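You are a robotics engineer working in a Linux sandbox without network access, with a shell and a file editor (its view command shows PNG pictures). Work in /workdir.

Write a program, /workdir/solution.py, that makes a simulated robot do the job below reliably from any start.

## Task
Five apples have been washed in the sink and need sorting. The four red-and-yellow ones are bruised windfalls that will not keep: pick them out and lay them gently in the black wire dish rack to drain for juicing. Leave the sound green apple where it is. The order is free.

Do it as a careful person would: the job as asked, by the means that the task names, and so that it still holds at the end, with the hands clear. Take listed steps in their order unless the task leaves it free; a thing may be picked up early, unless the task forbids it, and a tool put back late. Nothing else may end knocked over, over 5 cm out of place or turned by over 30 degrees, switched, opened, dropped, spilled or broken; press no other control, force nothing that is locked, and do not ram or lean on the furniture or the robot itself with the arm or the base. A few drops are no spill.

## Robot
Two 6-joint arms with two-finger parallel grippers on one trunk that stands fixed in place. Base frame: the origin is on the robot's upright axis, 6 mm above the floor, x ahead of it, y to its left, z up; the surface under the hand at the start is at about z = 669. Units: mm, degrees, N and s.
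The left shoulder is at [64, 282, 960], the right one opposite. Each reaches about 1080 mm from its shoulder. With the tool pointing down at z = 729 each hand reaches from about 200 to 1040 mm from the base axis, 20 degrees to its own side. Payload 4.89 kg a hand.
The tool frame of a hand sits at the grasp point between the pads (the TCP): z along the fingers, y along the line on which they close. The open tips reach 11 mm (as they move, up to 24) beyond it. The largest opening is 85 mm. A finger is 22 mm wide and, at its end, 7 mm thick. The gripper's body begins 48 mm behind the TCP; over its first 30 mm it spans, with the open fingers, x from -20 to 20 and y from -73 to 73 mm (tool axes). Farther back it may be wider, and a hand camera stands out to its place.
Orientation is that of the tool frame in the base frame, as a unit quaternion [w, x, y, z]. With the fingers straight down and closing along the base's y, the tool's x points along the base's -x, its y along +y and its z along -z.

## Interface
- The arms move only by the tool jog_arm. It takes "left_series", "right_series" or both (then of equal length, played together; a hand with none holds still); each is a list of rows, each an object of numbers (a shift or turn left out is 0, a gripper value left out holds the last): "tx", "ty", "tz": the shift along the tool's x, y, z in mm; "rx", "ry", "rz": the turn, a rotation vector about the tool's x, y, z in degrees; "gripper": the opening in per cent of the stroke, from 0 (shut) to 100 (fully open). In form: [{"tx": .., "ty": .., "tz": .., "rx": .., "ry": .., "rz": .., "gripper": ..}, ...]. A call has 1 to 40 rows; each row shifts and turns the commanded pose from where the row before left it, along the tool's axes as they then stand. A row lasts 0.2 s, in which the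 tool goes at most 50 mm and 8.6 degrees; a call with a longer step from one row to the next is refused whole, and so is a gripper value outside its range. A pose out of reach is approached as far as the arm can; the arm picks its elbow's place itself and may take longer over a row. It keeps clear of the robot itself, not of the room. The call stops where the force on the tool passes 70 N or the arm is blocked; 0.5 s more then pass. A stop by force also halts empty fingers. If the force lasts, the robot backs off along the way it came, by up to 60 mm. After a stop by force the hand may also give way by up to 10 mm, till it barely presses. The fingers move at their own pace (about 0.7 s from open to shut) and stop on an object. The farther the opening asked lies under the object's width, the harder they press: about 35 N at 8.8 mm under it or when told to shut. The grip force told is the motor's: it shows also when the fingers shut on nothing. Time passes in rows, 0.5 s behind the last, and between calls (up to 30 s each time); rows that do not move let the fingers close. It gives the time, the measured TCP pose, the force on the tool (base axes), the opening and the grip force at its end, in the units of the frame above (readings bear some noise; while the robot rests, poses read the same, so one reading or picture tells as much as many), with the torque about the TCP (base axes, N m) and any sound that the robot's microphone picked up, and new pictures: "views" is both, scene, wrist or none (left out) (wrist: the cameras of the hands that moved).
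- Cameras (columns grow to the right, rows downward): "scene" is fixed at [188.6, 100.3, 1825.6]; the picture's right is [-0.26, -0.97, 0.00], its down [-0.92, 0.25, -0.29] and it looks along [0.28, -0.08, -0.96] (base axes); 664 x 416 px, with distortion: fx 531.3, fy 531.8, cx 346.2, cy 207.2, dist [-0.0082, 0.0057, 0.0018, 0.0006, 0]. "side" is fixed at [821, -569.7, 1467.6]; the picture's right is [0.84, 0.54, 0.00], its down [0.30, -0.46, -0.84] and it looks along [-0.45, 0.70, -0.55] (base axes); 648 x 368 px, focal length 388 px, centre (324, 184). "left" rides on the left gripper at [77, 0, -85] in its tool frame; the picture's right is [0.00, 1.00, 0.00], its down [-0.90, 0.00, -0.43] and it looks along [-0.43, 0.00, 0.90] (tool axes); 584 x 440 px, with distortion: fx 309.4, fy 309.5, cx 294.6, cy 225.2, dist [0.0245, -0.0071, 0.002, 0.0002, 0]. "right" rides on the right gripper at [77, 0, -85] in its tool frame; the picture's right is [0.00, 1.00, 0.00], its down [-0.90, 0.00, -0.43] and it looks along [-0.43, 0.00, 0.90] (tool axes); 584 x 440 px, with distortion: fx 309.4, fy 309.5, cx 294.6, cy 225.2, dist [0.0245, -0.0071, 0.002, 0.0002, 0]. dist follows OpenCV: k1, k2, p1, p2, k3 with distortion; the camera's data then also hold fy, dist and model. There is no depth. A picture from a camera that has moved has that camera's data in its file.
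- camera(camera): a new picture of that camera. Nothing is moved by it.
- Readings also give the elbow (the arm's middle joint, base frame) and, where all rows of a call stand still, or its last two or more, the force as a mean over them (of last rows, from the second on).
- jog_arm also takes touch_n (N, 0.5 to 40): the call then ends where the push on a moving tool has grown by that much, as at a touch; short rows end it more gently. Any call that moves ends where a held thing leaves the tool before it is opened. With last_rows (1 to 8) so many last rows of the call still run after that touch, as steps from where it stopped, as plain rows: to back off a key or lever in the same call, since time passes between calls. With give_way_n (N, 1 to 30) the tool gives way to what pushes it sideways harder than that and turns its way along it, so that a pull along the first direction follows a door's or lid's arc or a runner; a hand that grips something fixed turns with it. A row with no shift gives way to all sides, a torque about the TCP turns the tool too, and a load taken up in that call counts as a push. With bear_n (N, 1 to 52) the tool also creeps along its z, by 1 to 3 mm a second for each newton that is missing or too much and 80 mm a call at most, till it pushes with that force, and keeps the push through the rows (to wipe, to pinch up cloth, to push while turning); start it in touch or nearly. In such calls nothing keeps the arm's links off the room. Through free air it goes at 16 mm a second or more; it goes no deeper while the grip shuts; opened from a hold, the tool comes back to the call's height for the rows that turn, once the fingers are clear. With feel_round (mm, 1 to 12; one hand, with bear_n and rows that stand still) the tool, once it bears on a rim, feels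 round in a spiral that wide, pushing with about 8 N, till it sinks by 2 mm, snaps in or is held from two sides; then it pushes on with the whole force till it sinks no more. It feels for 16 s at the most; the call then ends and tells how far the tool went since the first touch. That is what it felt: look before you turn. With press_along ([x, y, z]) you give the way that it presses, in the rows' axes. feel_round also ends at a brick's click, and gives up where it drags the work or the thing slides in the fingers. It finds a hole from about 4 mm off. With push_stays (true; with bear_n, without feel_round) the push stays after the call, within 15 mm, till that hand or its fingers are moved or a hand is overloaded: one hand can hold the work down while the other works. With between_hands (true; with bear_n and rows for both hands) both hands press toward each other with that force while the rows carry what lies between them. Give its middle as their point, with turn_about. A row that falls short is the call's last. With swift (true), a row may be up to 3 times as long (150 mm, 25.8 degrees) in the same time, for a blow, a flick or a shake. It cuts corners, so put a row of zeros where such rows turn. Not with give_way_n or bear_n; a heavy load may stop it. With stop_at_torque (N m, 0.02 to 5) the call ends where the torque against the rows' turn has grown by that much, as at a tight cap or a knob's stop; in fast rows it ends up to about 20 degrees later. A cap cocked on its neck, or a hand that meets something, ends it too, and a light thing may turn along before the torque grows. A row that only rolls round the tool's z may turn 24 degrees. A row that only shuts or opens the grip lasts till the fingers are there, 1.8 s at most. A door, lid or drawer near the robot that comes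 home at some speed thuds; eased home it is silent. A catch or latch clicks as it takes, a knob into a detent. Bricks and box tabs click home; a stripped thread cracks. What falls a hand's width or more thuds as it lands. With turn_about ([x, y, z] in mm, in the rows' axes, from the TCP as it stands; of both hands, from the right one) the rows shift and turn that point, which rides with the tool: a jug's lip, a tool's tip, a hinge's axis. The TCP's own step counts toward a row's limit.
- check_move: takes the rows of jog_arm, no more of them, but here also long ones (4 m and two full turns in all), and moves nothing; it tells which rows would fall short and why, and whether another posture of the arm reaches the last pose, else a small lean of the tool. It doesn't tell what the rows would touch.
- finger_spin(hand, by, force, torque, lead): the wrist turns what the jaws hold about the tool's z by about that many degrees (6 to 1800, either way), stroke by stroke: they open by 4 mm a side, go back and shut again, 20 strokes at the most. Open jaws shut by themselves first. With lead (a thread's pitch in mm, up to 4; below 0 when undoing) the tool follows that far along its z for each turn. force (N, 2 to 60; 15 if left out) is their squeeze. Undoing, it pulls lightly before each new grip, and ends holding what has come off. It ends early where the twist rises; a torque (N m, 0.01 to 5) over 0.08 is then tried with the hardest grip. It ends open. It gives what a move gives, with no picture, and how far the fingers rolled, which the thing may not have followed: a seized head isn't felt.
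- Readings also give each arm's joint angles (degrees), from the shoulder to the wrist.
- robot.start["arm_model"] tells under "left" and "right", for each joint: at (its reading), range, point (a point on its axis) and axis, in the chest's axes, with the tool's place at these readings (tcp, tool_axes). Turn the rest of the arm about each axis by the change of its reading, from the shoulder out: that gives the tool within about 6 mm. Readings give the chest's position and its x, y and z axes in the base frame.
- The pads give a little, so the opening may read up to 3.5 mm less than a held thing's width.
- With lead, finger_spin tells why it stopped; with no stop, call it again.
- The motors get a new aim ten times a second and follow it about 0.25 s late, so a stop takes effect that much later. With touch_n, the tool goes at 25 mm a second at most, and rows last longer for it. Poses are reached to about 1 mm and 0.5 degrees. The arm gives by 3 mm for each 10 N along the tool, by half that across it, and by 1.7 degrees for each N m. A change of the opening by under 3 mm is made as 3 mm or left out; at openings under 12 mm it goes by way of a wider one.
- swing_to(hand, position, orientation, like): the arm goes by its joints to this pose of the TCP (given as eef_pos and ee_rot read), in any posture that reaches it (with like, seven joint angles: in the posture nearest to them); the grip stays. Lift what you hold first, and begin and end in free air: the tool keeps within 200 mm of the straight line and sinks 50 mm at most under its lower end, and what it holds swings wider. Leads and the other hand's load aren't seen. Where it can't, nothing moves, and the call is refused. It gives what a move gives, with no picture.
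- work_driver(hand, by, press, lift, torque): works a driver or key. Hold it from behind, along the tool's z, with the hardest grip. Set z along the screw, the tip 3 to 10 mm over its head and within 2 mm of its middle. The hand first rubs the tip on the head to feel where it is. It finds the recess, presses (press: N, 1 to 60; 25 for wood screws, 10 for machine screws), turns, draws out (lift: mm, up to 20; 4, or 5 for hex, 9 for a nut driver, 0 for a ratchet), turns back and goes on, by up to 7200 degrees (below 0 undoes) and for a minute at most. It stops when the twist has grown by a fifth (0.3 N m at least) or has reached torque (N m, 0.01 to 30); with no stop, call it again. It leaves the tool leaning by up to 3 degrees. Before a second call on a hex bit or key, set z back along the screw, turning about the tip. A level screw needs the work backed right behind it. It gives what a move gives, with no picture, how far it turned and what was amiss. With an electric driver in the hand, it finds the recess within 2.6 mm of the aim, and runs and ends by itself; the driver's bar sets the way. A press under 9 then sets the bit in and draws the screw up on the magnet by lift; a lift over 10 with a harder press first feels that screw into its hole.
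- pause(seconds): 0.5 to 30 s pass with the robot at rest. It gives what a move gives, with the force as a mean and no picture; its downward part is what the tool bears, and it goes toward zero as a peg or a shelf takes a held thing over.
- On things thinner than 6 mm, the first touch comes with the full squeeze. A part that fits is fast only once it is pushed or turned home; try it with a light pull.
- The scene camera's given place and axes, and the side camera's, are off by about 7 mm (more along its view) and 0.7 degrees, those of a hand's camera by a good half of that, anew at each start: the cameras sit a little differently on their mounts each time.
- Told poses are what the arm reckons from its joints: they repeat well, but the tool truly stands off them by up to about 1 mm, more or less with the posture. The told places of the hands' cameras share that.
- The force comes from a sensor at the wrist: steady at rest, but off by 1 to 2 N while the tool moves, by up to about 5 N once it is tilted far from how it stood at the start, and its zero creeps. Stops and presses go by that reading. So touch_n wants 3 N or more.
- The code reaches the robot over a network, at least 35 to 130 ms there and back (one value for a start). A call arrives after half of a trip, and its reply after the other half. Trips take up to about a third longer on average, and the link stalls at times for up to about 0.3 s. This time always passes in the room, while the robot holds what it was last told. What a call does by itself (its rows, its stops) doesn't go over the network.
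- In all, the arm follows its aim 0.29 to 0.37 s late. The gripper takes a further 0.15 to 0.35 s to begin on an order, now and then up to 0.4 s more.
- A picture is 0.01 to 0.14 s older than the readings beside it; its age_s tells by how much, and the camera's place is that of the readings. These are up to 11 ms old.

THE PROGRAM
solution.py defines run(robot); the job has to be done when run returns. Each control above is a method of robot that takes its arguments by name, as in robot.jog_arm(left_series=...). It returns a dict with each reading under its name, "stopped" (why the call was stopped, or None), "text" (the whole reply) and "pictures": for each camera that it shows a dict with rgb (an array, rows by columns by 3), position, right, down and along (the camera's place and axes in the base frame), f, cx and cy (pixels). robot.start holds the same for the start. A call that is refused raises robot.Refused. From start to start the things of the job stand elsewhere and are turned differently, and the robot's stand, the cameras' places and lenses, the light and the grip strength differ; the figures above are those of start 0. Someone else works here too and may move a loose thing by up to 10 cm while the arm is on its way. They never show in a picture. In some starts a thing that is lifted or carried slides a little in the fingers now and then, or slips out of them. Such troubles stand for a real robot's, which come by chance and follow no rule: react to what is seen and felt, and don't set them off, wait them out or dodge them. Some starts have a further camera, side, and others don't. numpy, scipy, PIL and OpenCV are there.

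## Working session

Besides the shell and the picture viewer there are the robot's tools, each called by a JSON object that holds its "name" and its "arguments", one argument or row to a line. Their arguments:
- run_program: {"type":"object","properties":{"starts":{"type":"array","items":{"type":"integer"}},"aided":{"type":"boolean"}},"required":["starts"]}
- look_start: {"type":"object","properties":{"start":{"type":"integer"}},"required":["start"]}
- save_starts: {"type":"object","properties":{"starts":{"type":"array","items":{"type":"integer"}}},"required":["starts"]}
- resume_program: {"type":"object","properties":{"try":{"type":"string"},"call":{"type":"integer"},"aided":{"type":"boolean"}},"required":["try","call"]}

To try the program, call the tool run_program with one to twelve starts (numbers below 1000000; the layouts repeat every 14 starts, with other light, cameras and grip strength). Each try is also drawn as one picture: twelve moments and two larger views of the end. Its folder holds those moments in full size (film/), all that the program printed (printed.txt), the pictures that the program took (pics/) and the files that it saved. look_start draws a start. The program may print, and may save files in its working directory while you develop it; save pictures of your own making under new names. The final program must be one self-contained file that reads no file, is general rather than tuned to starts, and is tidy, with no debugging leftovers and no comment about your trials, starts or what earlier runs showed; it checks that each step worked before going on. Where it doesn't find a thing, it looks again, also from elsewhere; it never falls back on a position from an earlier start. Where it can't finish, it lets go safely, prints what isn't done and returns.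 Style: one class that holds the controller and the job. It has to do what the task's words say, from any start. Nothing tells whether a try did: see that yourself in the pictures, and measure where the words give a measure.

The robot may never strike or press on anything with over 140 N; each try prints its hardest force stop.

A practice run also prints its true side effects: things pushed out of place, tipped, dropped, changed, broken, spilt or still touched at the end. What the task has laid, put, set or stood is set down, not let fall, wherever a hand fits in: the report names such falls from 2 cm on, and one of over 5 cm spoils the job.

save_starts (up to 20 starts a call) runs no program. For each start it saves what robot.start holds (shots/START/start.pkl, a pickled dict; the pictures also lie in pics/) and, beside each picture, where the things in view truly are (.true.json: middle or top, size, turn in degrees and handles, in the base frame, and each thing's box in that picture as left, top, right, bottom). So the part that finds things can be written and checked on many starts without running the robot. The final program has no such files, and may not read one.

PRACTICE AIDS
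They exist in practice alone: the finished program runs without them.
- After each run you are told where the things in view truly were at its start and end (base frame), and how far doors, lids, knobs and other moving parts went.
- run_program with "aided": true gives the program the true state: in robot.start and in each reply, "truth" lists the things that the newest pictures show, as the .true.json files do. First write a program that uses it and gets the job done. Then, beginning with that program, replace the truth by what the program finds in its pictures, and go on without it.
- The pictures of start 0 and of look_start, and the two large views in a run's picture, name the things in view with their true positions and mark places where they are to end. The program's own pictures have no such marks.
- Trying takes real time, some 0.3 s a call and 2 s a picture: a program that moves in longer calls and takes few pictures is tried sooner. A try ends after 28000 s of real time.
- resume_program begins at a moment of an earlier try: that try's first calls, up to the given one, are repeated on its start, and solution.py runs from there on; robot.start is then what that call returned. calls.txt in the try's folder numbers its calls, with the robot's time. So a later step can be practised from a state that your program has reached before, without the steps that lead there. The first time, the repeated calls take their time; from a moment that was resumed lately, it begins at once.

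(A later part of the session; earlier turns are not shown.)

View /workdir/runs/005_start0/film.png

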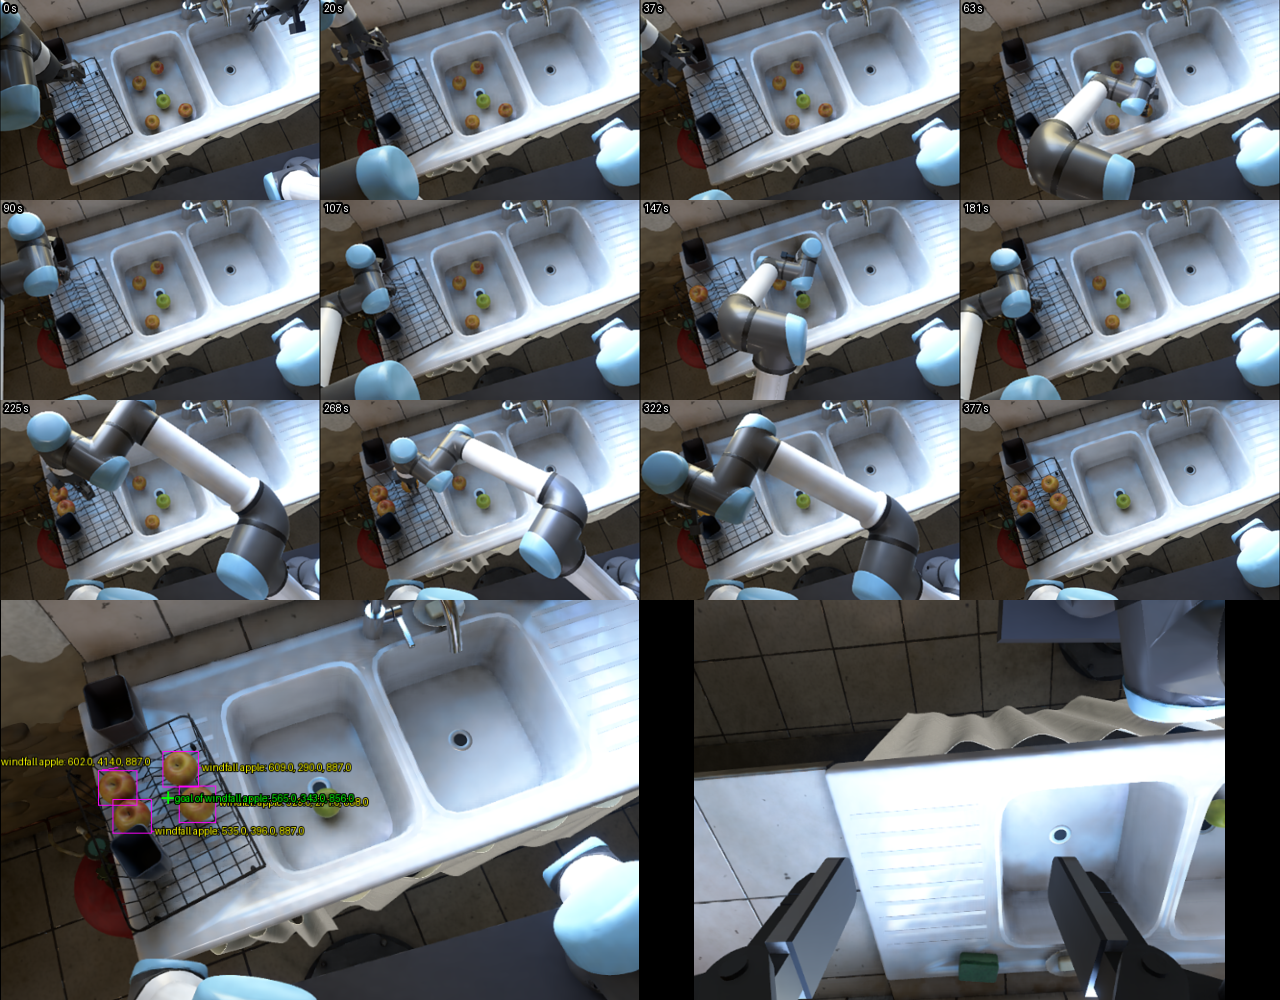

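{"name": "run_program", "arguments": {
  "starts": [1,2,3,4,5,6,9,10,11,12,13,27],
  "aided": true
}}

```text
start 1: the program ran to its end; ended at 420 s after 150 calls; force stops 0; side effects: none; picture: runs/006_start1/film.png
truly, at the start (base frame, mm): windfall apple middle [438.0, -41.0, 715.0], turned -15.0 degrees; dish rack top [491.0, 248.0, 872.0], turned -10.0 degrees; windfall apple middle [461.0, -126.0, 715.0], turned -177.0 degrees; windfall apple middle [665.0, 10.0, 716.0], turned -16.0 degrees; windfall apple middle [666.0, -108.0, 715.0], turned 174.0 degrees; swivel spout middle [762.0, -271.0, 1100.0], turned to 0.0 degrees (shut -50.0, open 30.0); cutlery pot middle [399.0, 326.0, 923.0], turned -2.0 degrees; dish rack middle [432.0, 259.0, 901.0], turned -10.0 degrees; tap lever middle [826.0, -303.0, 895.0], turned to -0.0 degrees (shut 0.0, open 50.0)
truly, at the end (base frame, mm): windfall apple middle [425.0, 196.0, 903.0], turned -119.0 degrees; dish rack top [491.0, 248.0, 872.0], turned -10.0 degrees; windfall apple middle [472.0, 305.0, 903.0], turned 78.0 degrees; windfall apple middle [556.0, 298.0, 904.0], turned -76.0 degrees; windfall apple middle [509.0, 181.0, 903.0], turned -55.0 degrees
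truly, parts that move: swivel spout turns from -50 (shut) to 30 (open) degrees: 0 at the start, 0 to 0 on the way, 0 at the end; tap lever turns from 0 (shut) to 50 (open) degrees: -0 at the start, -0 to -0 on the way, -0 at the end
 2.9]
 LAY [  3.8 -67.   36.2] [418.4 186.2 908.5   0.    0.   60. ] [16.3]
  371.1 r go 3 [ 418.4  186.2 1043.5    0.     0.    60. ] [-0.7 -0.1  0.2] [-0.2, 0.2, -1.4] 62.8 5.0 
  377.0 r go 1 [418.4 186.2 928.5   0.    0.   60. ] [-0.8 -0.5 -0.5] [0.0, -0.4, -1.4] 62.8 4.7 
  380.4 r go 1 [418.4 186.2 911.5   0.    0.   60. ] [-0.1  0.3  0.9] [0.1, -0.6, -0.1] 62.8 5.4 !!SHORT stopped in row 14 (right hand): the force on the tool changed by as much as was asked; the commanded pose now lies on the row's line, as far along as the tool got
   pic 45 
     held [-5.4 -0.5  0.6] [-5.8 -6.6  4.3] alt 4.1 [-3.6 -6.1  3.3]
    jog {'gripper': 84.23529411764704} [418.3, 186.5, 912.4] [0.13, -0.17, -0.25] 72.5 0.1 
  385.0 r go 1 [418.5 186.4 957.4   0.3  -0.   59.9] [-0.3  0.   0.1] [0.0, -0.2, -0.7] 72.5 0.0 
  387.1 r go 1 [ 418.8  186.2 1042.8    0.3   -0.    59.9] [ 0.1 -0.4  0.3] [0.2, -0.3, -0.6] 72.5 0.2 
  390.1 r go 3 [ 432.7  254.2 1154.    -5.     5.    80. ] [ 0.2  0.  -0.6] [-0.1, -0.2, -0.8] 72.5 0.1 
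   stays 46 !!NO [427.  252.4 871.8 -10.3   0.8] [-5.  -6.2  0.5 -0.3] -0.14
  397.6 r go 4 [ 429.4  251.  1154.7    0.     5.   -30. ] [-0.5  0.1 -0.1] [0.2, 0.4, -0.8] 72.5 0.0 
  400.5 r go 3 [ 513.1  202.7 1136.6    0.    25.   -30. ] [0.8 0.1 1. ] [0.5, -0.1, 0.2] 72.5 0.1 
  408.6 r go 4 [ 425.1  254.6 1154.7    0.     5.   130. ] [-0.1  0.1 -0.5] [0.0, -0.3, -0.6] 72.5 0.1 
 RACK [427.1 252.3 871.7 -10.3   0.9] [-4.9 -6.4  0.6 -0.3] 0.38 pot [-44.  63.   0.] mount [-1.4 -5.1 -4.1 -1.1  0.2 -0.4]
   pic 47 w[420. 190. 908.][-4.9 -5.9  0.4]/0.93/1.03 w[505. 175. 909.][-4.3 -5.5  1.4]/0.85/1.01 w[550. 292. 909.][-5.8 -5.8  0. ]/0.83/1.02 w[467. 300. 907.][-5.3 -5.3 -0.3]/0.75/1.02
   pic 48 w[420. 190. 908.][-5.2 -6.   0.3]/1.00/1.03 w[504. 175. 909.][-4.9 -5.8  1.4]/0.98/1.01 w[467. 300. 907.][-5.4 -5.5 -0.2]/0.95/1.02 w[550. 293. 908.][-5.8 -5.5 -0.1]/0.92/1.02
   pic 49 w[432. 200. 908.][7.  3.8 0.3]/1.00/1.02 w[515. 185. 909.][6.5 3.9 1.3]/0.98/0.99 w[562. 302. 908.][ 5.8  3.5 -0.1]/0.98/1.01 w[479. 309. 907.][ 6.8  4.2 -0. ]/0.95/1.01
  414.1 r go 3 [ 547.4    6.7 1055.1    0.    15.   110. ] [-0.   0.3  0.9] [0.0, 0.1, -0.7] 72.5 0.0 
   pic 50 G[539. -40. 722.][8.2 1.9 1.7]/0.92/0.99
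  419.4 r go 3 [ 280. -620. 1250.    0.    0.    0.] [-1.2  1.2  1.1] [0.4, -0.4, -0.4] 72.5 0.0 
Done: the four windfalls lie in the dish rack.
END 419.4 [array([ 15., -51.,  36.]), array([100., -51.,  35.]), array([124.,  72.,  35.]), array([41., 65., 36.])]

start 2: the program ran to its end; ended at 350 s after 132 calls; force stops 0; side effects: none; picture: runs/006_start2/film.png
truly, at the start (base frame, mm): windfall apple middle [446.0, -151.0, 710.0], turned 133.0 degrees; dish rack top [480.0, 205.0, 867.0], turned -8.0 degrees; windfall apple middle [551.0, -189.0, 710.0], turned 100.0 degrees; windfall apple middle [658.0, -48.0, 711.0], turned 106.0 degrees; windfall apple middle [668.0, -171.0, 711.0], turned 175.0 degrees; swivel spout middle [721.0, -345.0, 1096.0], turned to 0.0 degrees (shut -50.0, open 30.0); cutlery pot middle [391.0, 272.0, 918.0], turned 13.0 degrees; dish rack middle [420.0, 214.0, 896.0], turned -8.0 degrees; tap lever middle [784.0, -378.0, 890.0], turned to -0.0 degrees (shut 0.0, open 50.0)
truly, at the end (base frame, mm): windfall apple middle [541.0, 257.0, 898.0], turned 152.0 degrees; dish rack top [480.0, 205.0, 867.0], turned -8.0 degrees; windfall apple middle [471.0, 272.0, 898.0], turned -60.0 degrees; windfall apple middle [500.0, 138.0, 899.0], turned -175.0 degrees; windfall apple middle [418.0, 152.0, 899.0], turned -95.0 degrees
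truly, parts that move: swivel spout turns from -50 (shut) to 30 (open) degrees: 0 at the start, 0 to 0 on the way, 0 at the end; tap lever turns from 0 (shut) to 50 (open) degrees: -0 at the start, -0 to -0 on the way, -0 at the end; gas bottle valve turns from 0 (shut) to 180 (open) degrees: 0 at the start, 0 to 0 on the way, 0 at the end
0.8] [-0.8, -0.3, -0.1] 80.2 0.0 
    jog {'gripper': 77.17647058823529} [656.2, -47.2, 714.6] [-0.61, -0.3, -0.19] 65.3 0.1 
    jog {'gripper': 70.3529411764706} [656.2, -47.2, 714.9] [-0.76, -0.48, 0.22] 62.9 13.3 
   pic 34 
     held [-0.2  0.  -0.4] [ 1.6  0.5 -0.8] alt -0.0 [-1.7  0.7 -0.2]
  306.7 r go 1 [650.7 -57.1 849.8   5.    0.  -30. ] [-0.6 -0.3 -0.5] [-0.3, 0.0, -1.1] 62.9 13.3 
  312.0 r go 3 [ 508.4  129.8 1035.8    5.     0.    50. ] [-0.5 -0.2 -0.5] [-0.2, -0.8, -0.9] 62.9 13.7 
   stays 35 True [419.2 213.2 866.4  -8.2   0.2] [-1.4 -0.3 -0.8 -0.2] 0.38
   pic 35 w[418. 152. 902.][-0.4 -0.2 -1.4]/1.00/1.01
     held [-0.  -0.2 -0.6] [ 1.8  0.3 -1. ] alt 134.1 [-0.9 -1.6  0.3]
 LAY [ 89.7 -63.8  35. ] [499.  137.3 901.2   5.    0.   50. ] [6.4]
  316.5 r go 3 [ 508.   129.7 1035.7    5.     0.    50. ] [-0.2 -0.4  0.2] [0.2, -0.3, -1.4] 62.9 13.4 
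  322.4 r go 1 [500.3 136.2 921.1   5.    0.   50. ] [-0.  -0.5 -0.6] [-0.7, 0.1, -1.2] 62.9 12.9 
  325.8 r go 1 [499.2 137.1 904.2   5.    0.   50. ] [ 0.3 -1.   0.4] [0.0, -0.5, -1.0] 62.9 14.0 
   pic 36 w[418. 150. 902.][ 0.1 -1.5 -1.5]/0.67/0.99
     held [ 0.4  0.4 -0.9] [ 2.2  0.9 -1.3] alt 3.8 [-2. -2.  1.]
    jog {'tz': 0.0} [499.5, 136.1, 904.7] [0.06, -0.28, -0.92] 62.9 14.3 
    jog {'tz': 1.0} [499.6, 136.0, 903.2] [-0.14, -0.09, -1.29] 62.9 13.9 
    jog {'tz': 1.0} [498.8, 136.4, 903.2] [-0.04, -0.04, 1.8] 62.9 13.4 
    jog {'gripper': 84.23529411764704} [498.7, 136.7, 902.3] [0.08, -0.26, 0.78] 72.1 0.1 
  334.6 r go 1 [501.9 134.1 947.1   5.2   0.1  49.8] [ 0.7  0.4 -0. ] [0.4, -0.2, -0.5] 72.1 0.0 
  336.8 r go 1 [ 508.2  129.  1036.2    5.2    0.1   49.8] [-0.  -0.6  0.2] [-0.7, -0.5, 0.1] 72.1 0.1 
  339.8 r go 3 [ 450.3  211.4 1149.2    0.     5.    60. ] [-0.3  0.3 -0.5] [-0.5, -0.3, 0.3] 72.1 0.0 
   stays 37 True [419.6 214.  866.6  -8.3   0. ] [-1.   0.3 -0.4 -0.3] 0.54
   pic 37 w[418. 152. 902.][ 0.2 -0.1 -1.5]/0.98/1.01 w[500. 138. 902.][-0.1 -0.1 -1.4]/0.98/1.02 w[541. 257. 902.][ 0.1  0.3 -0.2]/0.83/1.02 w[472. 272. 902.][ 1.   0.3 -0.4]/0.82/1.01
  344.3 r go 3 [ 580.6  -79.  1048.     0.    15.    30. ] [ 0.5  0.4 -0.3] [-0.4, 0.4, -0.4] 72.1 0.1 
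   pic 38 G[ 553. -106.  715.][ 0.5 -0.8 -0.2]/0.97/0.99
  349.5 r go 3 [ 280. -620. 1250.    0.    0.    0.] [-1.5  1.6 -0.3] [-0.3, 0.3, -0.1] 72.1 0.1 
Done: the four windfalls lie in the dish rack.
END 349.5 [array([  8., -62.,  35.]), array([ 91., -64.,  35.]), array([114.,  60.,  36.]), array([43., 65., 35.])]

start 3: the program ran to its end; ended at 135 s after 61 calls; force stops 0; side effects: windfall is still touched; picture: runs/006_start3/film.png
truly, at the start (base frame, mm): windfall apple middle [481.0, -3.0, 709.0], turned 163.0 degrees; dish rack top [589.0, 267.0, 866.0], turned 88.0 degrees; windfall apple middle [427.0, -163.0, 709.0], turned 175.0 degrees; windfall apple middle [618.0, -34.0, 709.0], turned -5.0 degrees; windfall apple middle [603.0, -117.0, 709.0], turned -92.0 degrees; swivel spout middle [708.0, -349.0, 1094.0], turned to 0.0 degrees (shut -50.0, open 30.0); cutlery pot middle [526.0, 164.0, 916.0], turned 96.0 degrees; dish rack middle [587.0, 207.0, 894.0], turned 88.0 degrees; tap lever middle [767.0, -389.0, 888.0], turned to -0.0 degrees (shut 0.0, open 50.0); sponge pot middle [801.0, 243.0, 893.0], turned 175.0 degrees
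truly, at the end (base frame, mm): windfall apple middle [481.0, -3.0, 709.0], turned 163.0 degrees; windfall apple middle [427.0, -163.0, 709.0], turned 175.0 degrees; windfall apple middle [618.0, -34.0, 709.0], turned -5.0 degrees; windfall apple middle [598.0, -154.0, 1026.0], turned -92.0 degrees; swivel spout middle [708.0, -349.0, 1094.0], turned to 0.0 degrees (shut -50.0, open 30.0); tap lever middle [767.0, -389.0, 888.0], turned to -0.0 degrees (shut 0.0, open 50.0); cooking apple middle [508.0, -89.0, 710.0], turned 175.0 degrees; cutlery pot middle [526.0, 164.0, 916.0], turned 96.0 degrees; dish rack middle [587.0, 207.0, 894.0], turned 88.0 degrees; soap bar middle [778.0, -502.0, 856.0], turned -180.0 degrees; soap dish middle [778.0, -502.0, 852.0], turned 175.0 degrees
truly, parts that move: swivel spout turns from -50 (shut) to 30 (open) degrees: 0 at the start, 0 to 0 on the way, 0 at the end; tap lever turns from 0 (shut) to 50 (open) degrees: -0 at the start, -0 to -0 on the way, -0 at the end; left sink window turns from 0 (shut) to 36 (open) degrees: 0 at the start, 0 to 0 on the way, 0 at the end
0.3, -1.2, -2.2] 66.3 12.6 !!SHORT None
Trying again: a move ended early (None).
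  122.4 l go 3 [ 612.7 -172.7  836.7    0.    25.   -80. ] [-2.3  4.  90.8] [-0.2, -0.7, -1.8] 66.3 11.9 !!SHORT None
Trying again: a move ended early (None).
  123.3 l go 3 [ 612.7 -172.7  836.7    0.    25.   -80. ] [-3.1  4.9 99.6] [0.2, -0.2, -2.0] 66.3 12.2 !!SHORT None
Trying again: a move ended early (None).
  124.2 l go 3 [ 612.7 -172.7  836.7    0.    25.   -80. ] [ -4.7   6.6 111. ] [-0.5, -0.9, -1.0] 66.3 12.0 !!SHORT None
Trying again: a move ended early (None).
  125.1 l go 3 [ 612.7 -172.7  836.7    0.    25.   -80. ] [ -5.5   7.3 119.1] [-0.4, -0.8, -1.2] 66.3 12.1 !!SHORT None
Trying again: a move ended early (None).
  126.0 l go 3 [ 612.7 -172.7  836.7    0.    25.   -80. ] [ -6.1   8.4 127.6] [-0.2, -0.9, -1.3] 66.3 12.6 !!SHORT None
Trying again: a move ended early (None).
  126.9 l go 3 [ 612.7 -172.7  836.7    0.    25.   -80. ] [ -7.7  10.  138.3] [-0.6, -0.2, -1.5] 66.3 12.3 !!SHORT None
Trying again: a move ended early (None).
  127.8 l go 3 [ 612.7 -172.7  836.7    0.    25.   -80. ] [ -8.5  11.6 146.4] [-0.1, -0.4, -1.4] 66.3 12.1 !!SHORT None
Trying again: a move ended early (None).
  128.7 l go 3 [ 612.7 -172.7  836.7    0.    25.   -80. ] [ -9.7  13.  157.4] [-0.6, -0.9, -1.6] 66.3 12.3 !!SHORT None
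Trying again: a move ended early (None).
  129.5 l go 3 [ 612.7 -172.7  836.7    0.    25.   -80. ] [-11.1  14.9 166.4] [-0.3, -0.2, -2.1] 66.3 12.3 !!SHORT None
Trying again: a move ended early (None).
  130.4 l go 3 [ 612.7 -172.7  836.7    0.    25.   -80. ] [-12.   15.9 175.2] [-0.7, -0.5, -1.7] 66.3 12.7 !!SHORT None
Trying again: a move ended early (None).
  131.3 l go 3 [ 612.7 -172.7  836.7    0.    25.   -80. ] [-13.2  17.8 183.8] [-0.6, -0.7, -2.0] 66.3 12.5 !!SHORT None
Trying again: a move ended early (None).
  132.2 l go 3 [ 612.7 -172.7  836.7    0.    25.   -80. ] [-13.8  18.7 188.9] [-0.1, -0.4, -1.9] 66.3 12.3 !!SHORT None
Trying again: a move ended early (None).
  133.5 l go 3 [ 612.7 -172.7  836.7    0.    25.   -80. ] [-15.3  19.5 194.5] [0.1, -0.1, -1.6] 66.3 12.4 !!SHORT None
Trying again: a move ended early (None).
  134.8 l go 3 [ 612.7 -172.7  836.7    0.    25.   -80. ] [-15.2  19.5 194.4] [-0.2, -0.4, -1.8] 66.3 11.7 !!SHORT None
Stopped: a move ended early (None).
Not done: 4 of the 4 windfalls were not seen in the dish rack.
END 134.8 [array([-213.,  100., -152.]), array([-375.,  149., -152.]), array([-241.,  -39., -151.])]

start 4: the program ran to its end; ended at 311 s after 120 calls; force stops 0; side effects: none; picture: runs/006_start4/film.png
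truly, at the start (base frame, mm): windfall apple middle [400.0, -29.0, 711.0], turned -99.0 degrees; dish rack top [472.0, 144.0, 859.0], turned -29.0 degrees; windfall apple middle [400.0, -192.0, 710.0], turned 175.0 degrees; windfall apple middle [610.0, -99.0, 711.0], turned 112.0 degrees; windfall apple middle [550.0, -205.0, 710.0], turned 175.0 degrees; swivel spout middle [678.0, -378.0, 1095.0], turned to 0.0 degrees (shut -50.0, open 30.0); cutlery pot middle [405.0, 235.0, 914.0], turned -22.0 degrees; dish rack middle [419.0, 171.0, 888.0], turned -29.0 degrees; sponge pot middle [772.0, 213.0, 895.0], turned 175.0 degrees; tap lever middle [737.0, -418.0, 890.0], turned to -0.0 degrees (shut 0.0, open 50.0)
truly, at the end (base frame, mm): windfall apple middle [454.0, 56.0, 887.0], turned 180.0 degrees; dish rack top [472.0, 144.0, 859.0], turned -29.0 degrees; windfall apple middle [393.0, 110.0, 884.0], turned -84.0 degrees; windfall apple middle [539.0, 143.0, 898.0], turned 98.0 degrees; windfall apple middle [476.0, 177.0, 897.0], turned 69.0 degrees
truly, parts that move: swivel spout turns from -50 (shut) to 30 (open) degrees: 0 at the start, 0 to 0 on the way, 0 at the end; tap lever turns from 0 (shut) to 50 (open) degrees: -0 at the start, -0 to -0 on the way, -0 at the end
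7647058823529} [399.7, -190.6, 718.0] [0.26, 0.12, 0.68] 67.3 2.8 
    jog {'gripper': 72.70588235294117} [399.7, -190.6, 718.3] [0.18, 0.22, 0.99] 66.9 12.9 
   pic 34 
     held [-0.4 -0.  -0.1] [-2.6 -0.2  5.1] alt -0.1 [-0.2  1.   3.9]
  273.3 r go 1 [ 410.6 -187.1  852.9   -5.     0.   -70. ] [-0.2 -0.3  0.2] [0.5, -0.4, -1.7] 66.9 12.8 
  278.8 r go 3 [ 386.7  121.5 1022.1   -5.     0.    30. ] [ 1.5 -0.1 -0. ] [-0.5, -0.1, -1.2] 66.9 12.3 
   stays 35 True [420.7 172.3 857.6 -29.7   4.6] [ 0.8 -1.4 -1.5 -0.7] 0.39
   pic 35 G[ 479. -118.  718.][-2.8  1.1  2.9]/0.95/1.01 w[467.  69. 888.][ 0.7 -0.9 -0.9]/0.63/1.04
     held [ 0.5 -0.6 -1.1] [-1.7 -0.8  4.1] alt 134.4 [-2.  -1.2  4.7]
 LAY [  5.8 -63.5  34.3] [393.2 112.  886.8  -5.    0.   30. ] [9.7]
  283.0 r go 3 [ 387.3  122.2 1021.3   -5.     0.    30. ] [-0.2  0.5  0.3] [-0.1, -0.2, -1.3] 66.9 12.3 
  288.9 r go 1 [392.3 113.6 906.7  -5.    0.   30. ] [-0.7  0.8  0.1] [0.3, -0.2, -1.2] 66.9 12.2 
  291.8 r go 1 [393.  112.3 889.8  -5.    0.   30. ] [-0.1  0.   4.2] [-0.1, -1.1, -0.1] 66.9 12.3 !!SHORT stopped in row 11 (right hand): the force on the tool changed by as much as was asked; the commanded pose now lies on the row's line, as far along as the tool got
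   pic 36 G[ 477. -116.  719.][-4.8  3.3  3.1]/0.73/0.99
     held [ 0.6 -0.2 -1. ] [-1.5 -0.5  4.2] alt 7.1 [-2.6 -1.1  4.5]
    jog {'gripper': 86.94117647058825} [392.9, 112.2, 894.0] [0.02, -0.5, 0.2] 74.1 0.1 
  296.3 r go 1 [391.2 115.4 938.9  -4.6   0.2  30.2] [-0.4  0.4 -0.5] [0.3, -0.6, -0.7] 74.1 0.0 
  298.4 r go 1 [ 388.   121.3 1022.6   -4.6    0.2   30.2] [-0.7 -0.3  0.8] [-0.2, -0.5, -0.2] 74.1 0.0 
  301.5 r go 3 [ 497.9  166.5 1135.7    0.    15.    10. ] [-0.   0.5 -0.4] [0.1, -0.2, -0.2] 74.1 0.2 
   stays 37 True [420.5 172.3 857.8 -29.8   4.9] [ 0.6 -1.4 -1.1 -0.8] 0.62
   pic 37 w[393. 108. 887.][-0.  -1.5 -1.1]/0.98/1.02 G[ 481. -118.  719.][  26.5 -174.4 -172.9]/0.98/1.01 w[476. 174. 896.][ 0.3 -3.4 -5.6]/0.97/1.03 w[453.  53. 886.][-1.4 -2.5 -5.3]/0.90/1.03 w[538. 139. 896.][-0.6 -3.7 -6.4]/0.87/1.05
  306.0 r go 3 [ 566.1 -142.3 1051.1    0.    15.   -20. ] [-1.1 -0.2 -0.2] [0.1, 0.1, 0.2] 74.1 0.0 
   pic 38 G[ 483. -120.  719.][ 1.2 -1.1  3.1]/0.95/0.99
  310.8 r go 3 [ 280. -620. 1250.    0.    0.    0.] [-2.4  2.   0.4] [0.2, -0.4, -0.3] 74.1 0.1 
Done: the four windfalls lie in the dish rack.
END 310.8 [array([  8., -66.,  35.]), array([48., 32., 35.]), array([ 87., -85.,  36.]), array([119.,  33.,  35.])]

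start 5: the program ran to its end; ended at 350 s after 127 calls; force stops 0; side effects: none; picture: runs/006_start5/film.png
truly, at the start (base frame, mm): windfall apple middle [480.0, -73.0, 709.0], turned -11.0 degrees; dish rack top [494.0, 199.0, 866.0], turned -176.0 degrees; windfall apple middle [560.0, -162.0, 709.0], turned -176.0 degrees; windfall apple middle [697.0, 9.0, 709.0], turned -176.0 degrees; windfall apple middle [727.0, -124.0, 709.0], turned -158.0 degrees; cutlery pot middle [603.0, 147.0, 917.0], turned -168.0 degrees; dish rack middle [553.0, 203.0, 895.0], turned -176.0 degrees; sponge pot middle [792.0, 292.0, 894.0], turned -176.0 degrees; swivel spout middle [794.0, -307.0, 1094.0], turned to 0.0 degrees (shut -50.0, open 30.0)
truly, at the end (base frame, mm): windfall apple middle [459.0, 262.0, 897.0], turned -91.0 degrees; dish rack top [494.0, 199.0, 866.0], turned -176.0 degrees; windfall apple middle [518.0, 142.0, 897.0], turned -125.0 degrees; windfall apple middle [544.0, 272.0, 897.0], turned -165.0 degrees; windfall apple middle [446.0, 133.0, 897.0], turned 142.0 degrees
truly, parts that move: swivel spout turns from -50 (shut) to 30 (open) degrees: 0 at the start, 0 to 0 on the way, 0 at the end; tap lever turns from 0 (shut) to 50 (open) degrees: -0 at the start, -0 to -0 on the way, -0 at the end
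715.][-0.4 -1.6  1.5]/1.00/1.00
  301.1 r go 2 [479.6 -74.6 715.    0.    0.  150. ] [ 0.9  0.3 -1.1] [0.7, 0.4, 0.0] 80.5 0.0 
    jog {'gripper': 77.17647058823529} [480.4, -74.2, 714.2] [0.21, 0.16, 0.13] 67.5 4.5 
    jog {'gripper': 72.94117647058823} [480.4, -74.2, 714.5] [0.0, -0.04, 0.61] 66.8 20.7 
   pic 36 
     held [-0.5  0.  -0.5] [-1.3  0.5  2.8] alt -0.1 [-0.  -1.   1.5]
  308.6 r go 1 [479.6 -74.6 850.    0.    0.  150. ] [-0.  -0.1 -0.8] [0.5, 0.3, -1.9] 66.8 20.6 
  314.2 r go 3 [ 458.1  260.2 1035.     0.     0.    70. ] [ 1.  -0.7  0.4] [0.3, 0.1, -1.5] 66.8 20.2 
   stays 37 True [ 553.1  203.7  864.9 -175.4    0.2] [-0.7 -0.1 -1.3  0.6] 0.4
   pic 37 w[519. 142. 900.][ 0.9  0.1 -1.3]/0.73/1.01 w[543. 272. 901.][-0.7 -0.3 -0.9]/0.68/1.03
     held [-0.3 -0.7 -1.4] [-1.1 -0.2  1.8] alt 136.5 [-0.1 -1.5  2.3]
 LAY [ 90.8 -64.   34.1] [457.4 260.2 898.9   0.    0.   70. ] [7.5]
  318.6 r go 3 [ 457.4  260.2 1033.9    0.     0.    70. ] [0.6 0.4 0.9] [0.6, 0.0, -1.0] 66.8 20.4 
  324.5 r go 1 [457.4 260.2 918.9   0.    0.   70. ] [ 0.5 -0.1  0.2] [0.7, 0.0, -0.8] 66.8 20.8 
  328.1 r go 1 [457.4 260.2 901.9   0.    0.   70. ] [0.9 0.3 1. ] [0.4, 0.1, -1.1] 66.8 21.1 
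   pic 38 
     held [-0.3 -0.1 -0.6] [-1.2  0.5  2.7] alt 3.2 [-0.5 -1.2  2. ]
    jog {'tz': 0.0} [458.3, 260.5, 902.9] [0.49, 0.11, -1.2] 66.8 20.3 
    jog {'tz': 1.0} [458.3, 260.5, 902.8] [0.2, 0.09, 2.04] 66.8 20.6 
    jog {'gripper': 86.82352941176471} [458.2, 260.3, 901.4] [0.54, 0.19, 1.17] 73.5 0.1 
  335.5 r go 1 [458.6 260.4 946.4   0.5   0.2  69.9] [-0.4 -0.2  0.5] [0.1, -0.3, -0.5] 73.5 0.0 
  337.6 r go 1 [ 459.4  260.5 1035.3    0.5    0.2   69.9] [-0.8  0.  -0. ] [0.5, 0.1, -0.8] 73.5 0.0 
  340.5 r go 3 [ 501.   212.4 1146.6   -5.     5.    70. ] [ 0.1 -0.1 -0.2] [0.2, 0.4, -0.7] 73.5 0.0 
   stays 39 True [ 552.9  203.8  864.4 -175.4    0.1] [-0.9 -0.  -1.5  0.6] 0.66
   pic 39 w[459. 263. 900.][-0.3  1.  -1.4]/1.00/1.05 w[446. 133. 900.][ 0.1  0.5 -1.7]/0.98/1.01 w[518. 142. 900.][ 0.4 -0.3 -1.6]/0.98/1.01 w[543. 272. 900.][-0.7 -0.1 -1.3]/0.95/1.03
  344.9 r go 3 [ 626.6  -40.9 1047.7    0.    15.    50. ] [1.  0.4 0.1] [-0.2, 1.0, -0.7] 73.5 0.1 
   pic 40 G[628. -77. 715.][0.  0.1 0.5]/0.88/0.99
  350.2 r go 3 [ 280. -620. 1250.    0.    0.    0.] [-1.3  0.5 -0.2] [1.1, 0.5, -0.3] 73.5 0.1 
Done: the four windfalls lie in the dish rack.
END 350.2 [array([ 89., -67.,  35.]), array([112.,  61.,  35.]), array([39., 59., 36.]), array([  4., -69.,  36.])]

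start 6: the program ran to its end; ended at 374 s after 136 calls; force stops 0; side effects: none; picture: runs/006_start6/film.png
truly, at the start (base frame, mm): windfall apple middle [446.0, -112.0, 711.0], turned 116.0 degrees; dish rack top [491.0, 165.0, 868.0], turned 179.0 degrees; windfall apple middle [489.0, -200.0, 711.0], turned -89.0 degrees; windfall apple middle [662.0, -45.0, 712.0], turned 170.0 degrees; windfall apple middle [664.0, -139.0, 712.0], turned -19.0 degrees; swivel spout middle [741.0, -367.0, 1097.0], turned to 0.0 degrees (shut -50.0, open 30.0); cutlery pot middle [595.0, 103.0, 919.0], turned -173.0 degrees; dish rack middle [551.0, 164.0, 897.0], turned 179.0 degrees; tap lever middle [803.0, -403.0, 891.0], turned to -0.0 degrees (shut 0.0, open 50.0)
truly, at the end (base frame, mm): windfall apple middle [549.0, 230.0, 899.0], turned 35.0 degrees; dish rack top [491.0, 165.0, 868.0], turned 179.0 degrees; windfall apple middle [514.0, 103.0, 899.0], turned -30.0 degrees; windfall apple middle [456.0, 236.0, 900.0], turned -174.0 degrees; windfall apple middle [439.0, 105.0, 900.0], turned -74.0 degrees
truly, parts that move: swivel spout turns from -50 (shut) to 30 (open) degrees: 0 at the start, 0 to 0 on the way, 0 at the end; tap lever turns from 0 (shut) to 50 (open) degrees: -0 at the start, -0 to -0 on the way, -0 at the end; gas bottle valve turns from 0 (shut) to 180 (open) degrees: 0 at the start, 0 to 0 on the way, 0 at the end
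00
  324.8 r go 2 [ 453.6 -116.9  715.2    5.    -5.   140. ] [-0.3 -0.  -0.1] [-0.1, -0.2, 0.4] 80.9 0.1 
    jog {'gripper': 77.17647058823529} [453.3, -116.9, 715.2] [-0.05, -0.16, 0.64] 67.2 5.0 
    jog {'gripper': 72.58823529411765} [453.4, -116.9, 715.5] [-0.05, -0.17, 0.99] 66.8 18.2 
   pic 39 G[ 541. -125.  715.][ 5.9 -3.7 -1.4]/0.48/0.98
     held [ 0.1 -0.   0.3] [-0.1 -1.2  2.8] alt 0.0 [ 6.5 -6.  -0.3]
  330.5 r go 1 [ 470.1 -115.4  849.1    5.    -5.   140. ] [-0.4  0.1 -0. ] [-0.4, 0.0, -1.6] 66.8 18.4 
  336.1 r go 3 [ 541.1  213.6 1037.3    5.    -5.    50. ] [ 0.7  0.4 -0.8] [0.5, -0.5, -0.7] 66.8 18.3 
   stays 40 True [549.3 157.5 866.  179.6   0.4] [-1.7 -7.1 -2.2  0.6] 0.36
   pic 40 w[453. 229. 901.][-3.4 -6.5 -3.8]/0.88/1.04
     held [ 1.1 -0.3 -1.2] [ 0.9 -1.5  1.3] alt 136.4 [-5.7 -8.2  1.1]
 LAY [  5.7 -65.3  34.4] [543.8 223.  900.1   5.   -5.   60. ] [11.7]
  341.5 r go 3 [ 548.2  207.  1034.1    5.    -5.    60. ] [-0.1  0.2 -0.1] [0.1, 0.4, -0.8] 66.8 18.2 
  347.3 r go 1 [544.5 220.6 919.9   5.   -5.   60. ] [ 0.  -0.2  0.3] [0.5, 0.0, -0.5] 66.8 18.0 
  350.8 r go 1 [543.9 222.6 903.1   5.   -5.   60. ] [ 1.  -0.1  0.7] [0.4, -0.4, 0.4] 66.8 18.4 
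   pic 41 
     held [ 0.9 -0.4 -1. ] [ 0.6 -1.6  1.5] alt 3.5 [-4.1 -8.6  0.2]
    jog {'tz': 0.0} [544.8, 222.5, 903.7] [0.54, -0.29, 0.61] 66.8 18.0 
    jog {'tz': 1.0} [544.8, 222.4, 903.7] [-0.02, -0.45, 2.88] 66.8 18.2 
    jog {'gripper': 86.82352941176471} [544.8, 222.4, 903.7] [0.21, -0.04, 0.9] 74.0 0.0 
  358.9 r go 1 [546.4 217.1 948.4   5.2  -4.8  59.6] [ 0.1  0.  -1.3] [0.5, -0.3, 0.1] 74.0 0.1 
  361.1 r go 1 [ 549.5  206.8 1035.2    5.2   -4.8   59.6] [-0.3 -0.3 -0.3] [0.6, 0.0, 0.2] 74.0 0.0 
  364.4 r go 3 [ 499.8  189.  1146.4   -5.    10.    80. ] [-0.5 -0.4 -0.8] [0.3, 0.7, -0.1] 74.0 0.1 
   stays 42 True [552.  157.6 867.5 179.8   0.2] [ 1.  -7.2 -0.5  0.8] 0.63
   pic 42 w[516.  96. 903.][ 1.7 -7.1 -0.9]/0.98/1.00 w[441.  98. 903.][ 2.3 -7.4 -1.8]/0.95/1.01 w[549. 223. 903.][-0.2 -6.6 -0.2]/0.90/1.02 w[457. 230. 903.][ 0.8 -6.1 -1.3]/0.75/1.06
  368.7 r go 3 [ 588.8  -77.2 1047.8    0.    15.    60. ] [ 0.5 -0.3  0.7] [-0.9, 0.8, -0.2] 74.0 0.1 
   pic 43 G[ 535. -128.  715.][-0.1 -6.6 -1.1]/0.90/1.01
  373.8 r go 3 [ 280. -620. 1250.    0.    0.    0.] [0.4 0.3 2.3] [0.4, 1.0, -0.1] 74.0 0.0 
Done: the four windfalls lie in the dish rack.
END 373.8 [array([36., 62., 35.]), array([110.,  60.,  35.]), array([  3., -66.,  36.]), array([ 96., -72.,  35.])]

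start 9: the program ran to its end; ended at 366 s after 142 calls; force stops 0; side effects: none; picture: runs/006_start9/film.png
truly, at the start (base frame, mm): windfall apple middle [453.0, 61.0, 714.0], turned 12.0 degrees; dish rack top [438.0, 263.0, 871.0], turned -174.0 degrees; windfall apple middle [450.0, -103.0, 714.0], turned -174.0 degrees; windfall apple middle [611.0, 64.0, 714.0], turned 15.0 degrees; windfall apple middle [661.0, -53.0, 714.0], turned 130.0 degrees; swivel spout middle [751.0, -235.0, 1099.0], turned to 0.0 degrees (shut -50.0, open 30.0); dish rack middle [498.0, 269.0, 900.0], turned -174.0 degrees; cutlery pot middle [549.0, 214.0, 922.0], turned -166.0 degrees; sponge pot middle [735.0, 364.0, 899.0], turned -174.0 degrees; tap lever middle [816.0, -264.0, 894.0], turned to -0.0 degrees (shut 0.0, open 50.0)
truly, at the end (base frame, mm): windfall apple middle [402.0, 324.0, 902.0], turned 43.0 degrees; dish rack top [438.0, 263.0, 871.0], turned -174.0 degrees; windfall apple middle [390.0, 198.0, 902.0], turned -144.0 degrees; windfall apple middle [486.0, 332.0, 902.0], turned 6.0 degrees; windfall apple middle [461.0, 208.0, 902.0], turned 141.0 degrees
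truly, parts that move: swivel spout turns from -50 (shut) to 30 (open) degrees: 0 at the start, 0 to 0 on the way, 0 at the end; tap lever turns from 0 (shut) to 50 (open) degrees: -0 at the start, -0 to -0 on the way, -0 at the end
.9   5.   -5.   70. ] [ 0.5 -0.4 -0.7] [-0.1, -0.1, 1.0] 80.1 0.1 
    jog {'gripper': 77.17647058823529} [613.7, 65.1, 716.2] [-0.22, 0.26, 0.57] 66.8 1.3 
    jog {'gripper': 72.11764705882354} [613.9, 65.0, 716.6] [0.05, 0.39, 0.47] 66.0 11.8 
    jog {'gripper': 71.17647058823529} [613.9, 65.0, 716.6] [0.27, 0.4, 0.26] 66.0 15.9 
   pic 34 
     held [-0.4  0.  -0.2] [ 2.3  0.  -3.6] alt 0.0 [ 1.   1.3 -1.7]
  324.3 r go 1 [620.5  50.5 850.9   5.   -5.   70. ] [-0.6 -0.3 -0.5] [0.2, 1.1, -1.6] 66.0 16.1 
  329.4 r go 3 [ 491.1  316.8 1041.7    5.    -5.    60. ] [-0.6 -0.1 -0.1] [-0.3, -0.1, -1.1] 66.0 15.8 
   stays 35 True [ 499.9  268.3  872.2 -173.9    0.6] [ 2.2 -1.1  1.   0.1] 0.35
   pic 35 w[403. 322. 907.][ 1.3 -1.9  0.2]/0.95/1.02
     held [ 1.4 -0.2 -5.4] [ 4.1 -0.2 -8.7] alt 139.6 [ 0.1 -1.2  3.3]
 LAY [  5.5 -65.9  30.3] [487.3 333.6 901.8   5.   -5.   60. ] [7.5]
  333.5 r go 3 [ 491.6  317.5 1035.7    5.    -5.    60. ] [0.  0.4 0.6] [0.0, -0.1, -1.2] 66.0 16.2 
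  339.5 r go 1 [487.9 331.2 921.6   5.   -5.   60. ] [ 0.2  0.  -0.3] [-0.1, 0.6, -1.1] 66.0 16.4 
  343.1 r go 1 [487.4 333.2 904.7   5.   -5.   60. ] [ 0.2 -0.4  0.5] [-0.3, 0.5, -0.2] 66.0 16.1 
   pic 36 
     held [ 1.5  0.8 -4.9] [ 4.2  0.9 -8.2] alt 3.0 [-0.7 -0.7  3.5]
    jog {'tz': 0.0} [487.6, 332.8, 905.2] [-0.41, 0.52, -0.22] 66.0 16.2 
    jog {'tz': 1.0} [487.5, 332.9, 905.1] [-0.72, 0.61, 2.76] 66.0 15.9 
    jog {'gripper': 85.88235294117646} [487.6, 332.7, 903.9] [-0.44, 0.53, 1.4] 73.3 0.1 
  350.6 r go 1 [489.2 327.3 948.5   5.3  -4.9  59.9] [-0.6  1.1  0.3] [-0.3, 0.5, -0.1] 73.3 0.1 
  352.7 r go 1 [ 492.5  316.6 1037.8    5.3   -4.9   59.9] [-0.2  0.2 -0.2] [-0.1, 0.7, -0.5] 73.3 0.0 
  355.8 r go 3 [ 459.2  246.2 1154.1    0.     0.    60. ] [-0.1 -0.3  0.2] [0.3, 0.5, -0.3] 73.3 0.0 
   stays 37 True [ 499.8  268.4  872.4 -173.8    0.3] [ 2.2 -1.1  1.1  0.2] 0.59
   pic 37 w[393. 197. 908.][ 2.6 -1.3  1.2]/1.00/1.01 w[463. 207. 908.][ 2.1 -1.2  1.5]/0.98/1.01 w[488. 331. 908.][ 2.4 -0.7  1.1]/0.97/1.03 w[404. 322. 907.][ 2.2 -1.8  0.8]/0.92/1.03
  360.1 r go 3 [ 585.2   19.6 1049.5    0.    15.    40. ] [-0.   0.4  1.1] [0.8, 0.5, -0.1] 73.3 0.0 
   pic 38 G[519. -17. 717.][ 3.1 -2.4 -2.7]/0.97/1.01
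  365.7 r go 3 [ 280. -620. 1250.    0.    0.    0.] [ 0.3  0.1 -0.9] [0.7, 1.2, 0.2] 73.3 0.0 
Done: the four windfalls lie in the dish rack.
END 365.7 [array([114.,  60.,  36.]), array([43., 57., 36.]), array([  4., -64.,  36.]), array([ 89., -64.,  36.])]

start 10: the program ran to its end; ended at 66 s after 24 calls; force stops 0; side effects: none; picture: runs/006_start10/film.png
truly, at the start (base frame, mm): windfall apple middle [469.0, -80.0, 697.0], turned 110.0 degrees; dish rack top [429.0, 194.0, 854.0], turned -178.0 degrees; windfall apple middle [471.0, -184.0, 697.0], turned 175.0 degrees; windfall apple middle [588.0, -27.0, 697.0], turned 101.0 degrees; windfall apple middle [709.0, -100.0, 697.0], turned -179.0 degrees; swivel spout middle [746.0, -373.0, 1082.0], turned to 0.0 degrees (shut -50.0, open 30.0); cutlery pot middle [536.0, 137.0, 904.0], turned -170.0 degrees; dish rack middle [489.0, 196.0, 882.0], turned -178.0 degrees; tap lever middle [805.0, -414.0, 876.0], turned to -0.0 degrees (shut 0.0, open 50.0); sponge pot middle [846.0, 218.0, 881.0], turned 175.0 degrees
truly, at the end (base frame, mm): windfall apple middle [469.0, -80.0, 697.0], turned 110.0 degrees; dish rack top [429.0, 194.0, 854.0], turned -178.0 degrees; windfall apple middle [471.0, -184.0, 697.0], turned 175.0 degrees; windfall apple middle [588.0, -27.0, 697.0], turned 101.0 degrees; windfall apple middle [709.0, -100.0, 697.0], turned -179.0 degrees; cutlery pot middle [536.0, 137.0, 904.0], turned -170.0 degrees; dish rack middle [489.0, 196.0, 882.0], turned -178.0 degrees; sponge pot middle [846.0, 218.0, 881.0], turned 175.0 degrees
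truly, parts that move: swivel spout turns from -50 (shut) to 30 (open) degrees: 0 at the start, 0 to 0 on the way, 0 at the end; tap lever turns from 0 (shut) to 50 (open) degrees: -0 at the start, -0 to -0 on the way, -0 at the end
  3.8 r go 2 [ 280. -620. 1250.    0.    0.    0.] [-0.5 -0.4  0. ] [0.4, -0.3, 0.2] 85.3 0.1 
  5.5 l go 1 [ 509.2  234.8 1250.     0.     0.1    0.1] [-0.4  0.3  0. ] [0.7, 0.3, -1.2] 85.3 0.1 
  7.1 l go 1 [ 450.  230. 1230.    0.   12.    0.] [-0.2  0.5  0.1] [0.9, -0.4, -0.7] 85.3 0.1 
  10.1 l go 1 [ 450.  -70. 1230.    0.   12.    0.] [-0.7 -0.4 -0.4] [0.7, 0.6, -0.9] 85.3 0.0 
 SINK 2 4 (array([ 587.7, -119.9,  670.9]), np.float64(-5.3))
  16.9 l go 3 [ 539.7  188.1 1133.1  -10.     5.   -90. ] [-1.3  0.5 -0.4] [0.9, -0.6, -0.2] 85.3 0.1 
  22.1 l go 3 [ 588.5  173.5 1119.3    0.    25.   -10. ] [0.8 0.5 0.7] [1.2, -0.3, 0.1] 85.3 0.0 
  27.1 l go 3 [ 534.4  168.6 1133.1   10.     5.    60. ] [ 0.1 -0.3 -0.5] [0.7, 0.1, -0.6] 85.3 0.1 
  36.3 l go 3 [ 551.5  200.3 1201.   -10.     5.   -90. ] [-0.4  0.6  0.5] [0.0, -0.4, -0.6] 85.3 0.0 
  41.5 l go 3 [ 600.4  171.4 1188.3    0.    25.   -10. ] [-0.2 -0.7 -0.6] [0.9, -0.1, -0.1] 85.3 0.1 
  46.4 l go 3 [ 538.6  152.1 1201.    10.     5.    60. ] [ 0.8 -0.2 -0.2] [0.8, -0.4, 0.0] 85.3 0.1 
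  55.5 l go 3 [ 532.9  181.1 1094.3  -10.     5.   -90. ] [-0.9 -0.1  0.3] [1.3, -0.5, -0.7] 85.3 0.1 
  60.6 l go 3 [ 581.7  174.7 1079.9    0.    25.   -10. ] [ 0.1 -0.  -0.6] [0.9, 0.0, -0.1] 85.3 0.1 
  65.5 l go 3 [ 532.1  178.1 1094.3   10.     5.    60. ] [-0.6 -0.1  0.6] [0.6, -0.2, -0.4] 85.3 0.0 
Stopped: the rack was not found again.
Not done: 4 of the 4 windfalls were not seen in the dish rack.
END 65.5 []

start 11: the program ran to its end; ended at 340 s after 133 calls; force stops 0; side effects: none; picture: runs/006_start11/film.png
truly, at the start (base frame, mm): windfall apple middle [404.0, 0.0, 699.0], turned -175.0 degrees; dish rack top [401.0, 257.0, 856.0], turned -177.0 degrees; windfall apple middle [419.0, -159.0, 699.0], turned -175.0 degrees; windfall apple middle [593.0, -38.0, 699.0], turned -53.0 degrees; windfall apple middle [639.0, -135.0, 699.0], turned -172.0 degrees; swivel spout middle [737.0, -292.0, 1084.0], turned to 0.0 degrees (shut -50.0, open 30.0); cutlery pot middle [509.0, 204.0, 906.0], turned -169.0 degrees; dish rack middle [461.0, 261.0, 884.0], turned -177.0 degrees; tap lever middle [802.0, -321.0, 878.0], turned to -0.0 degrees (shut 0.0, open 50.0)
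truly, at the end (base frame, mm): windfall apple middle [370.0, 318.0, 887.0], turned -175.0 degrees; dish rack top [401.0, 257.0, 856.0], turned -177.0 degrees; windfall apple middle [349.0, 197.0, 887.0], turned -115.0 degrees; windfall apple middle [421.0, 202.0, 887.0], turned 166.0 degrees; windfall apple middle [451.0, 324.0, 887.0], turned -43.0 degrees
truly, parts that move: swivel spout turns from -50 (shut) to 30 (open) degrees: 0 at the start, 0 to 0 on the way, 0 at the end; tap lever turns from 0 (shut) to 50 (open) degrees: -0 at the start, -0 to -0 on the way, -0 at the end; gas bottle valve turns from 0 (shut) to 180 (open) degrees: 0 at the start, 0 to 0 on the way, 0 at the end
ipper': 71.41176470588235} [404.1, 1.0, 702.2] [0.04, 0.25, 1.06] 65.1 15.7 
   pic 34 
     held [ 0.   0.  -0.4] [ 1.3  0.5 -0.9] alt -0.0 [ 0.2 -0.1 -0.9]
  294.9 r go 1 [427.6 -10.  835.1   5.  -10.  130. ] [-0.8  0.3 -0.6] [0.1, 0.2, -1.2] 65.1 14.9 
  300.1 r go 3 [ 390.9  308.9 1021.4    5.   -10.   130. ] [-1.2  0.1 -0.4] [0.2, 0.3, -1.1] 65.1 15.9 
   stays 35 True [ 460.6  261.1  855.9 -176.5    0.5] [-0.3  0.4 -0.3  0.5] 0.25
   pic 35 w[451. 325. 891.][-0.2  1.3 -0.6]/0.97/1.01 w[348. 197. 891.][-0.7 -0.1 -0.1]/0.78/0.98
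     held [-0.3  0.6  0.9] [0.9 1.  0.4] alt 129.4 [-1.1  1.  -1.3]
 LAY [ 89.2 -64.   36.3] [367.4 319.8 891.5   5.   -5.  130. ] [5.5]
  304.6 r go 3 [ 384.   318.4 1025.4    5.    -5.   130. ] [-0.2 -0.5  0.2] [-0.7, 0.3, -1.0] 65.1 15.6 
  310.5 r go 1 [369.9 319.6 911.3   5.   -5.  130. ] [-0.1  0.3  0. ] [0.2, 0.6, -0.9] 65.1 15.9 
  314.0 r go 1 [367.8 319.8 894.4   5.   -5.  130. ] [ 0.3  0.4 -0.1] [-0.2, 0.5, -0.8] 65.1 15.3 
   pic 36 
     held [-0.8  0.5  1. ] [0.5 0.9 0.5] alt 2.8 [-0.8  0.5 -2.1]
    jog {'tz': 0.0} [368.1, 320.2, 894.2] [-0.27, 0.47, -0.91] 65.1 15.3 
    jog {'tz': 1.0} [367.8, 320.4, 893.4] [-0.24, 0.48, -0.95] 65.1 15.0 
    jog {'tz': 1.0} [368.0, 320.4, 891.9] [-0.17, 0.51, -0.9] 65.1 15.7 
    jog {'tz': 1.0} [367.9, 320.2, 891.4] [-0.38, 0.51, -0.83] 65.1 15.1 
    jog {'tz': 1.0} [367.9, 320.2, 891.4] [-0.54, -0.09, 2.45] 65.1 15.8 
    jog {'gripper': 84.8235294117647} [367.7, 320.2, 890.4] [-0.48, 0.28, 1.13] 72.5 0.0 
  325.4 r go 1 [373.1 319.6 935.1   4.7  -5.  129.7] [-0.6 -0.3 -0.2] [-0.2, 0.4, -0.2] 72.5 0.0 
  327.5 r go 1 [ 383.8  318.3 1024.4    4.7   -5.   129.7] [ 0.7  0.2 -0.3] [0.3, 0.8, 0.0] 72.5 0.2 
  330.4 r go 3 [ 409.5  276.9 1137.4    0.    10.   140. ] [-0.2  0.2  0. ] [-0.7, 0.5, -0.2] 72.5 0.1 
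   stays 37 True [ 460.2  261.2  855.4 -176.5    0.1] [-0.7  0.6 -0.5  0.5] 0.54
   pic 37 w[369. 319. 891.][-0.6  0.6 -0.6]/1.00/1.03 w[349. 197. 891.][-0.4 -0.4 -0.6]/0.97/1.00 w[450. 325. 891.][-0.7  1.2 -0.5]/0.92/1.01 w[420. 202. 891.][-0.9 -0.2 -0.5]/0.83/1.02
  334.9 r go 3 [ 504.8  -24.1 1035.3    0.    15.   120. ] [0.5 0.4 0.2] [-0.6, 1.0, -0.7] 72.5 0.0 
   pic 38 G[487. -72. 703.][ 0.5 -0.3 -1.9]/0.95/0.99
  340.3 r go 3 [ 280. -620. 1250.    0.    0.    0.] [-0.5  0.2  0.8] [0.1, 0.7, -0.3] 72.5 0.1 
Done: the four windfalls lie in the dish rack.
END 340.3 [array([ 87., -63.,  35.]), array([115.,  58.,  35.]), array([  6., -65.,  36.]), array([44., 57., 36.])]

start 12: the program ran to its end; ended at 436 s after 172 calls; force stops 0; side effects: none; picture: runs/006_start12/film.png
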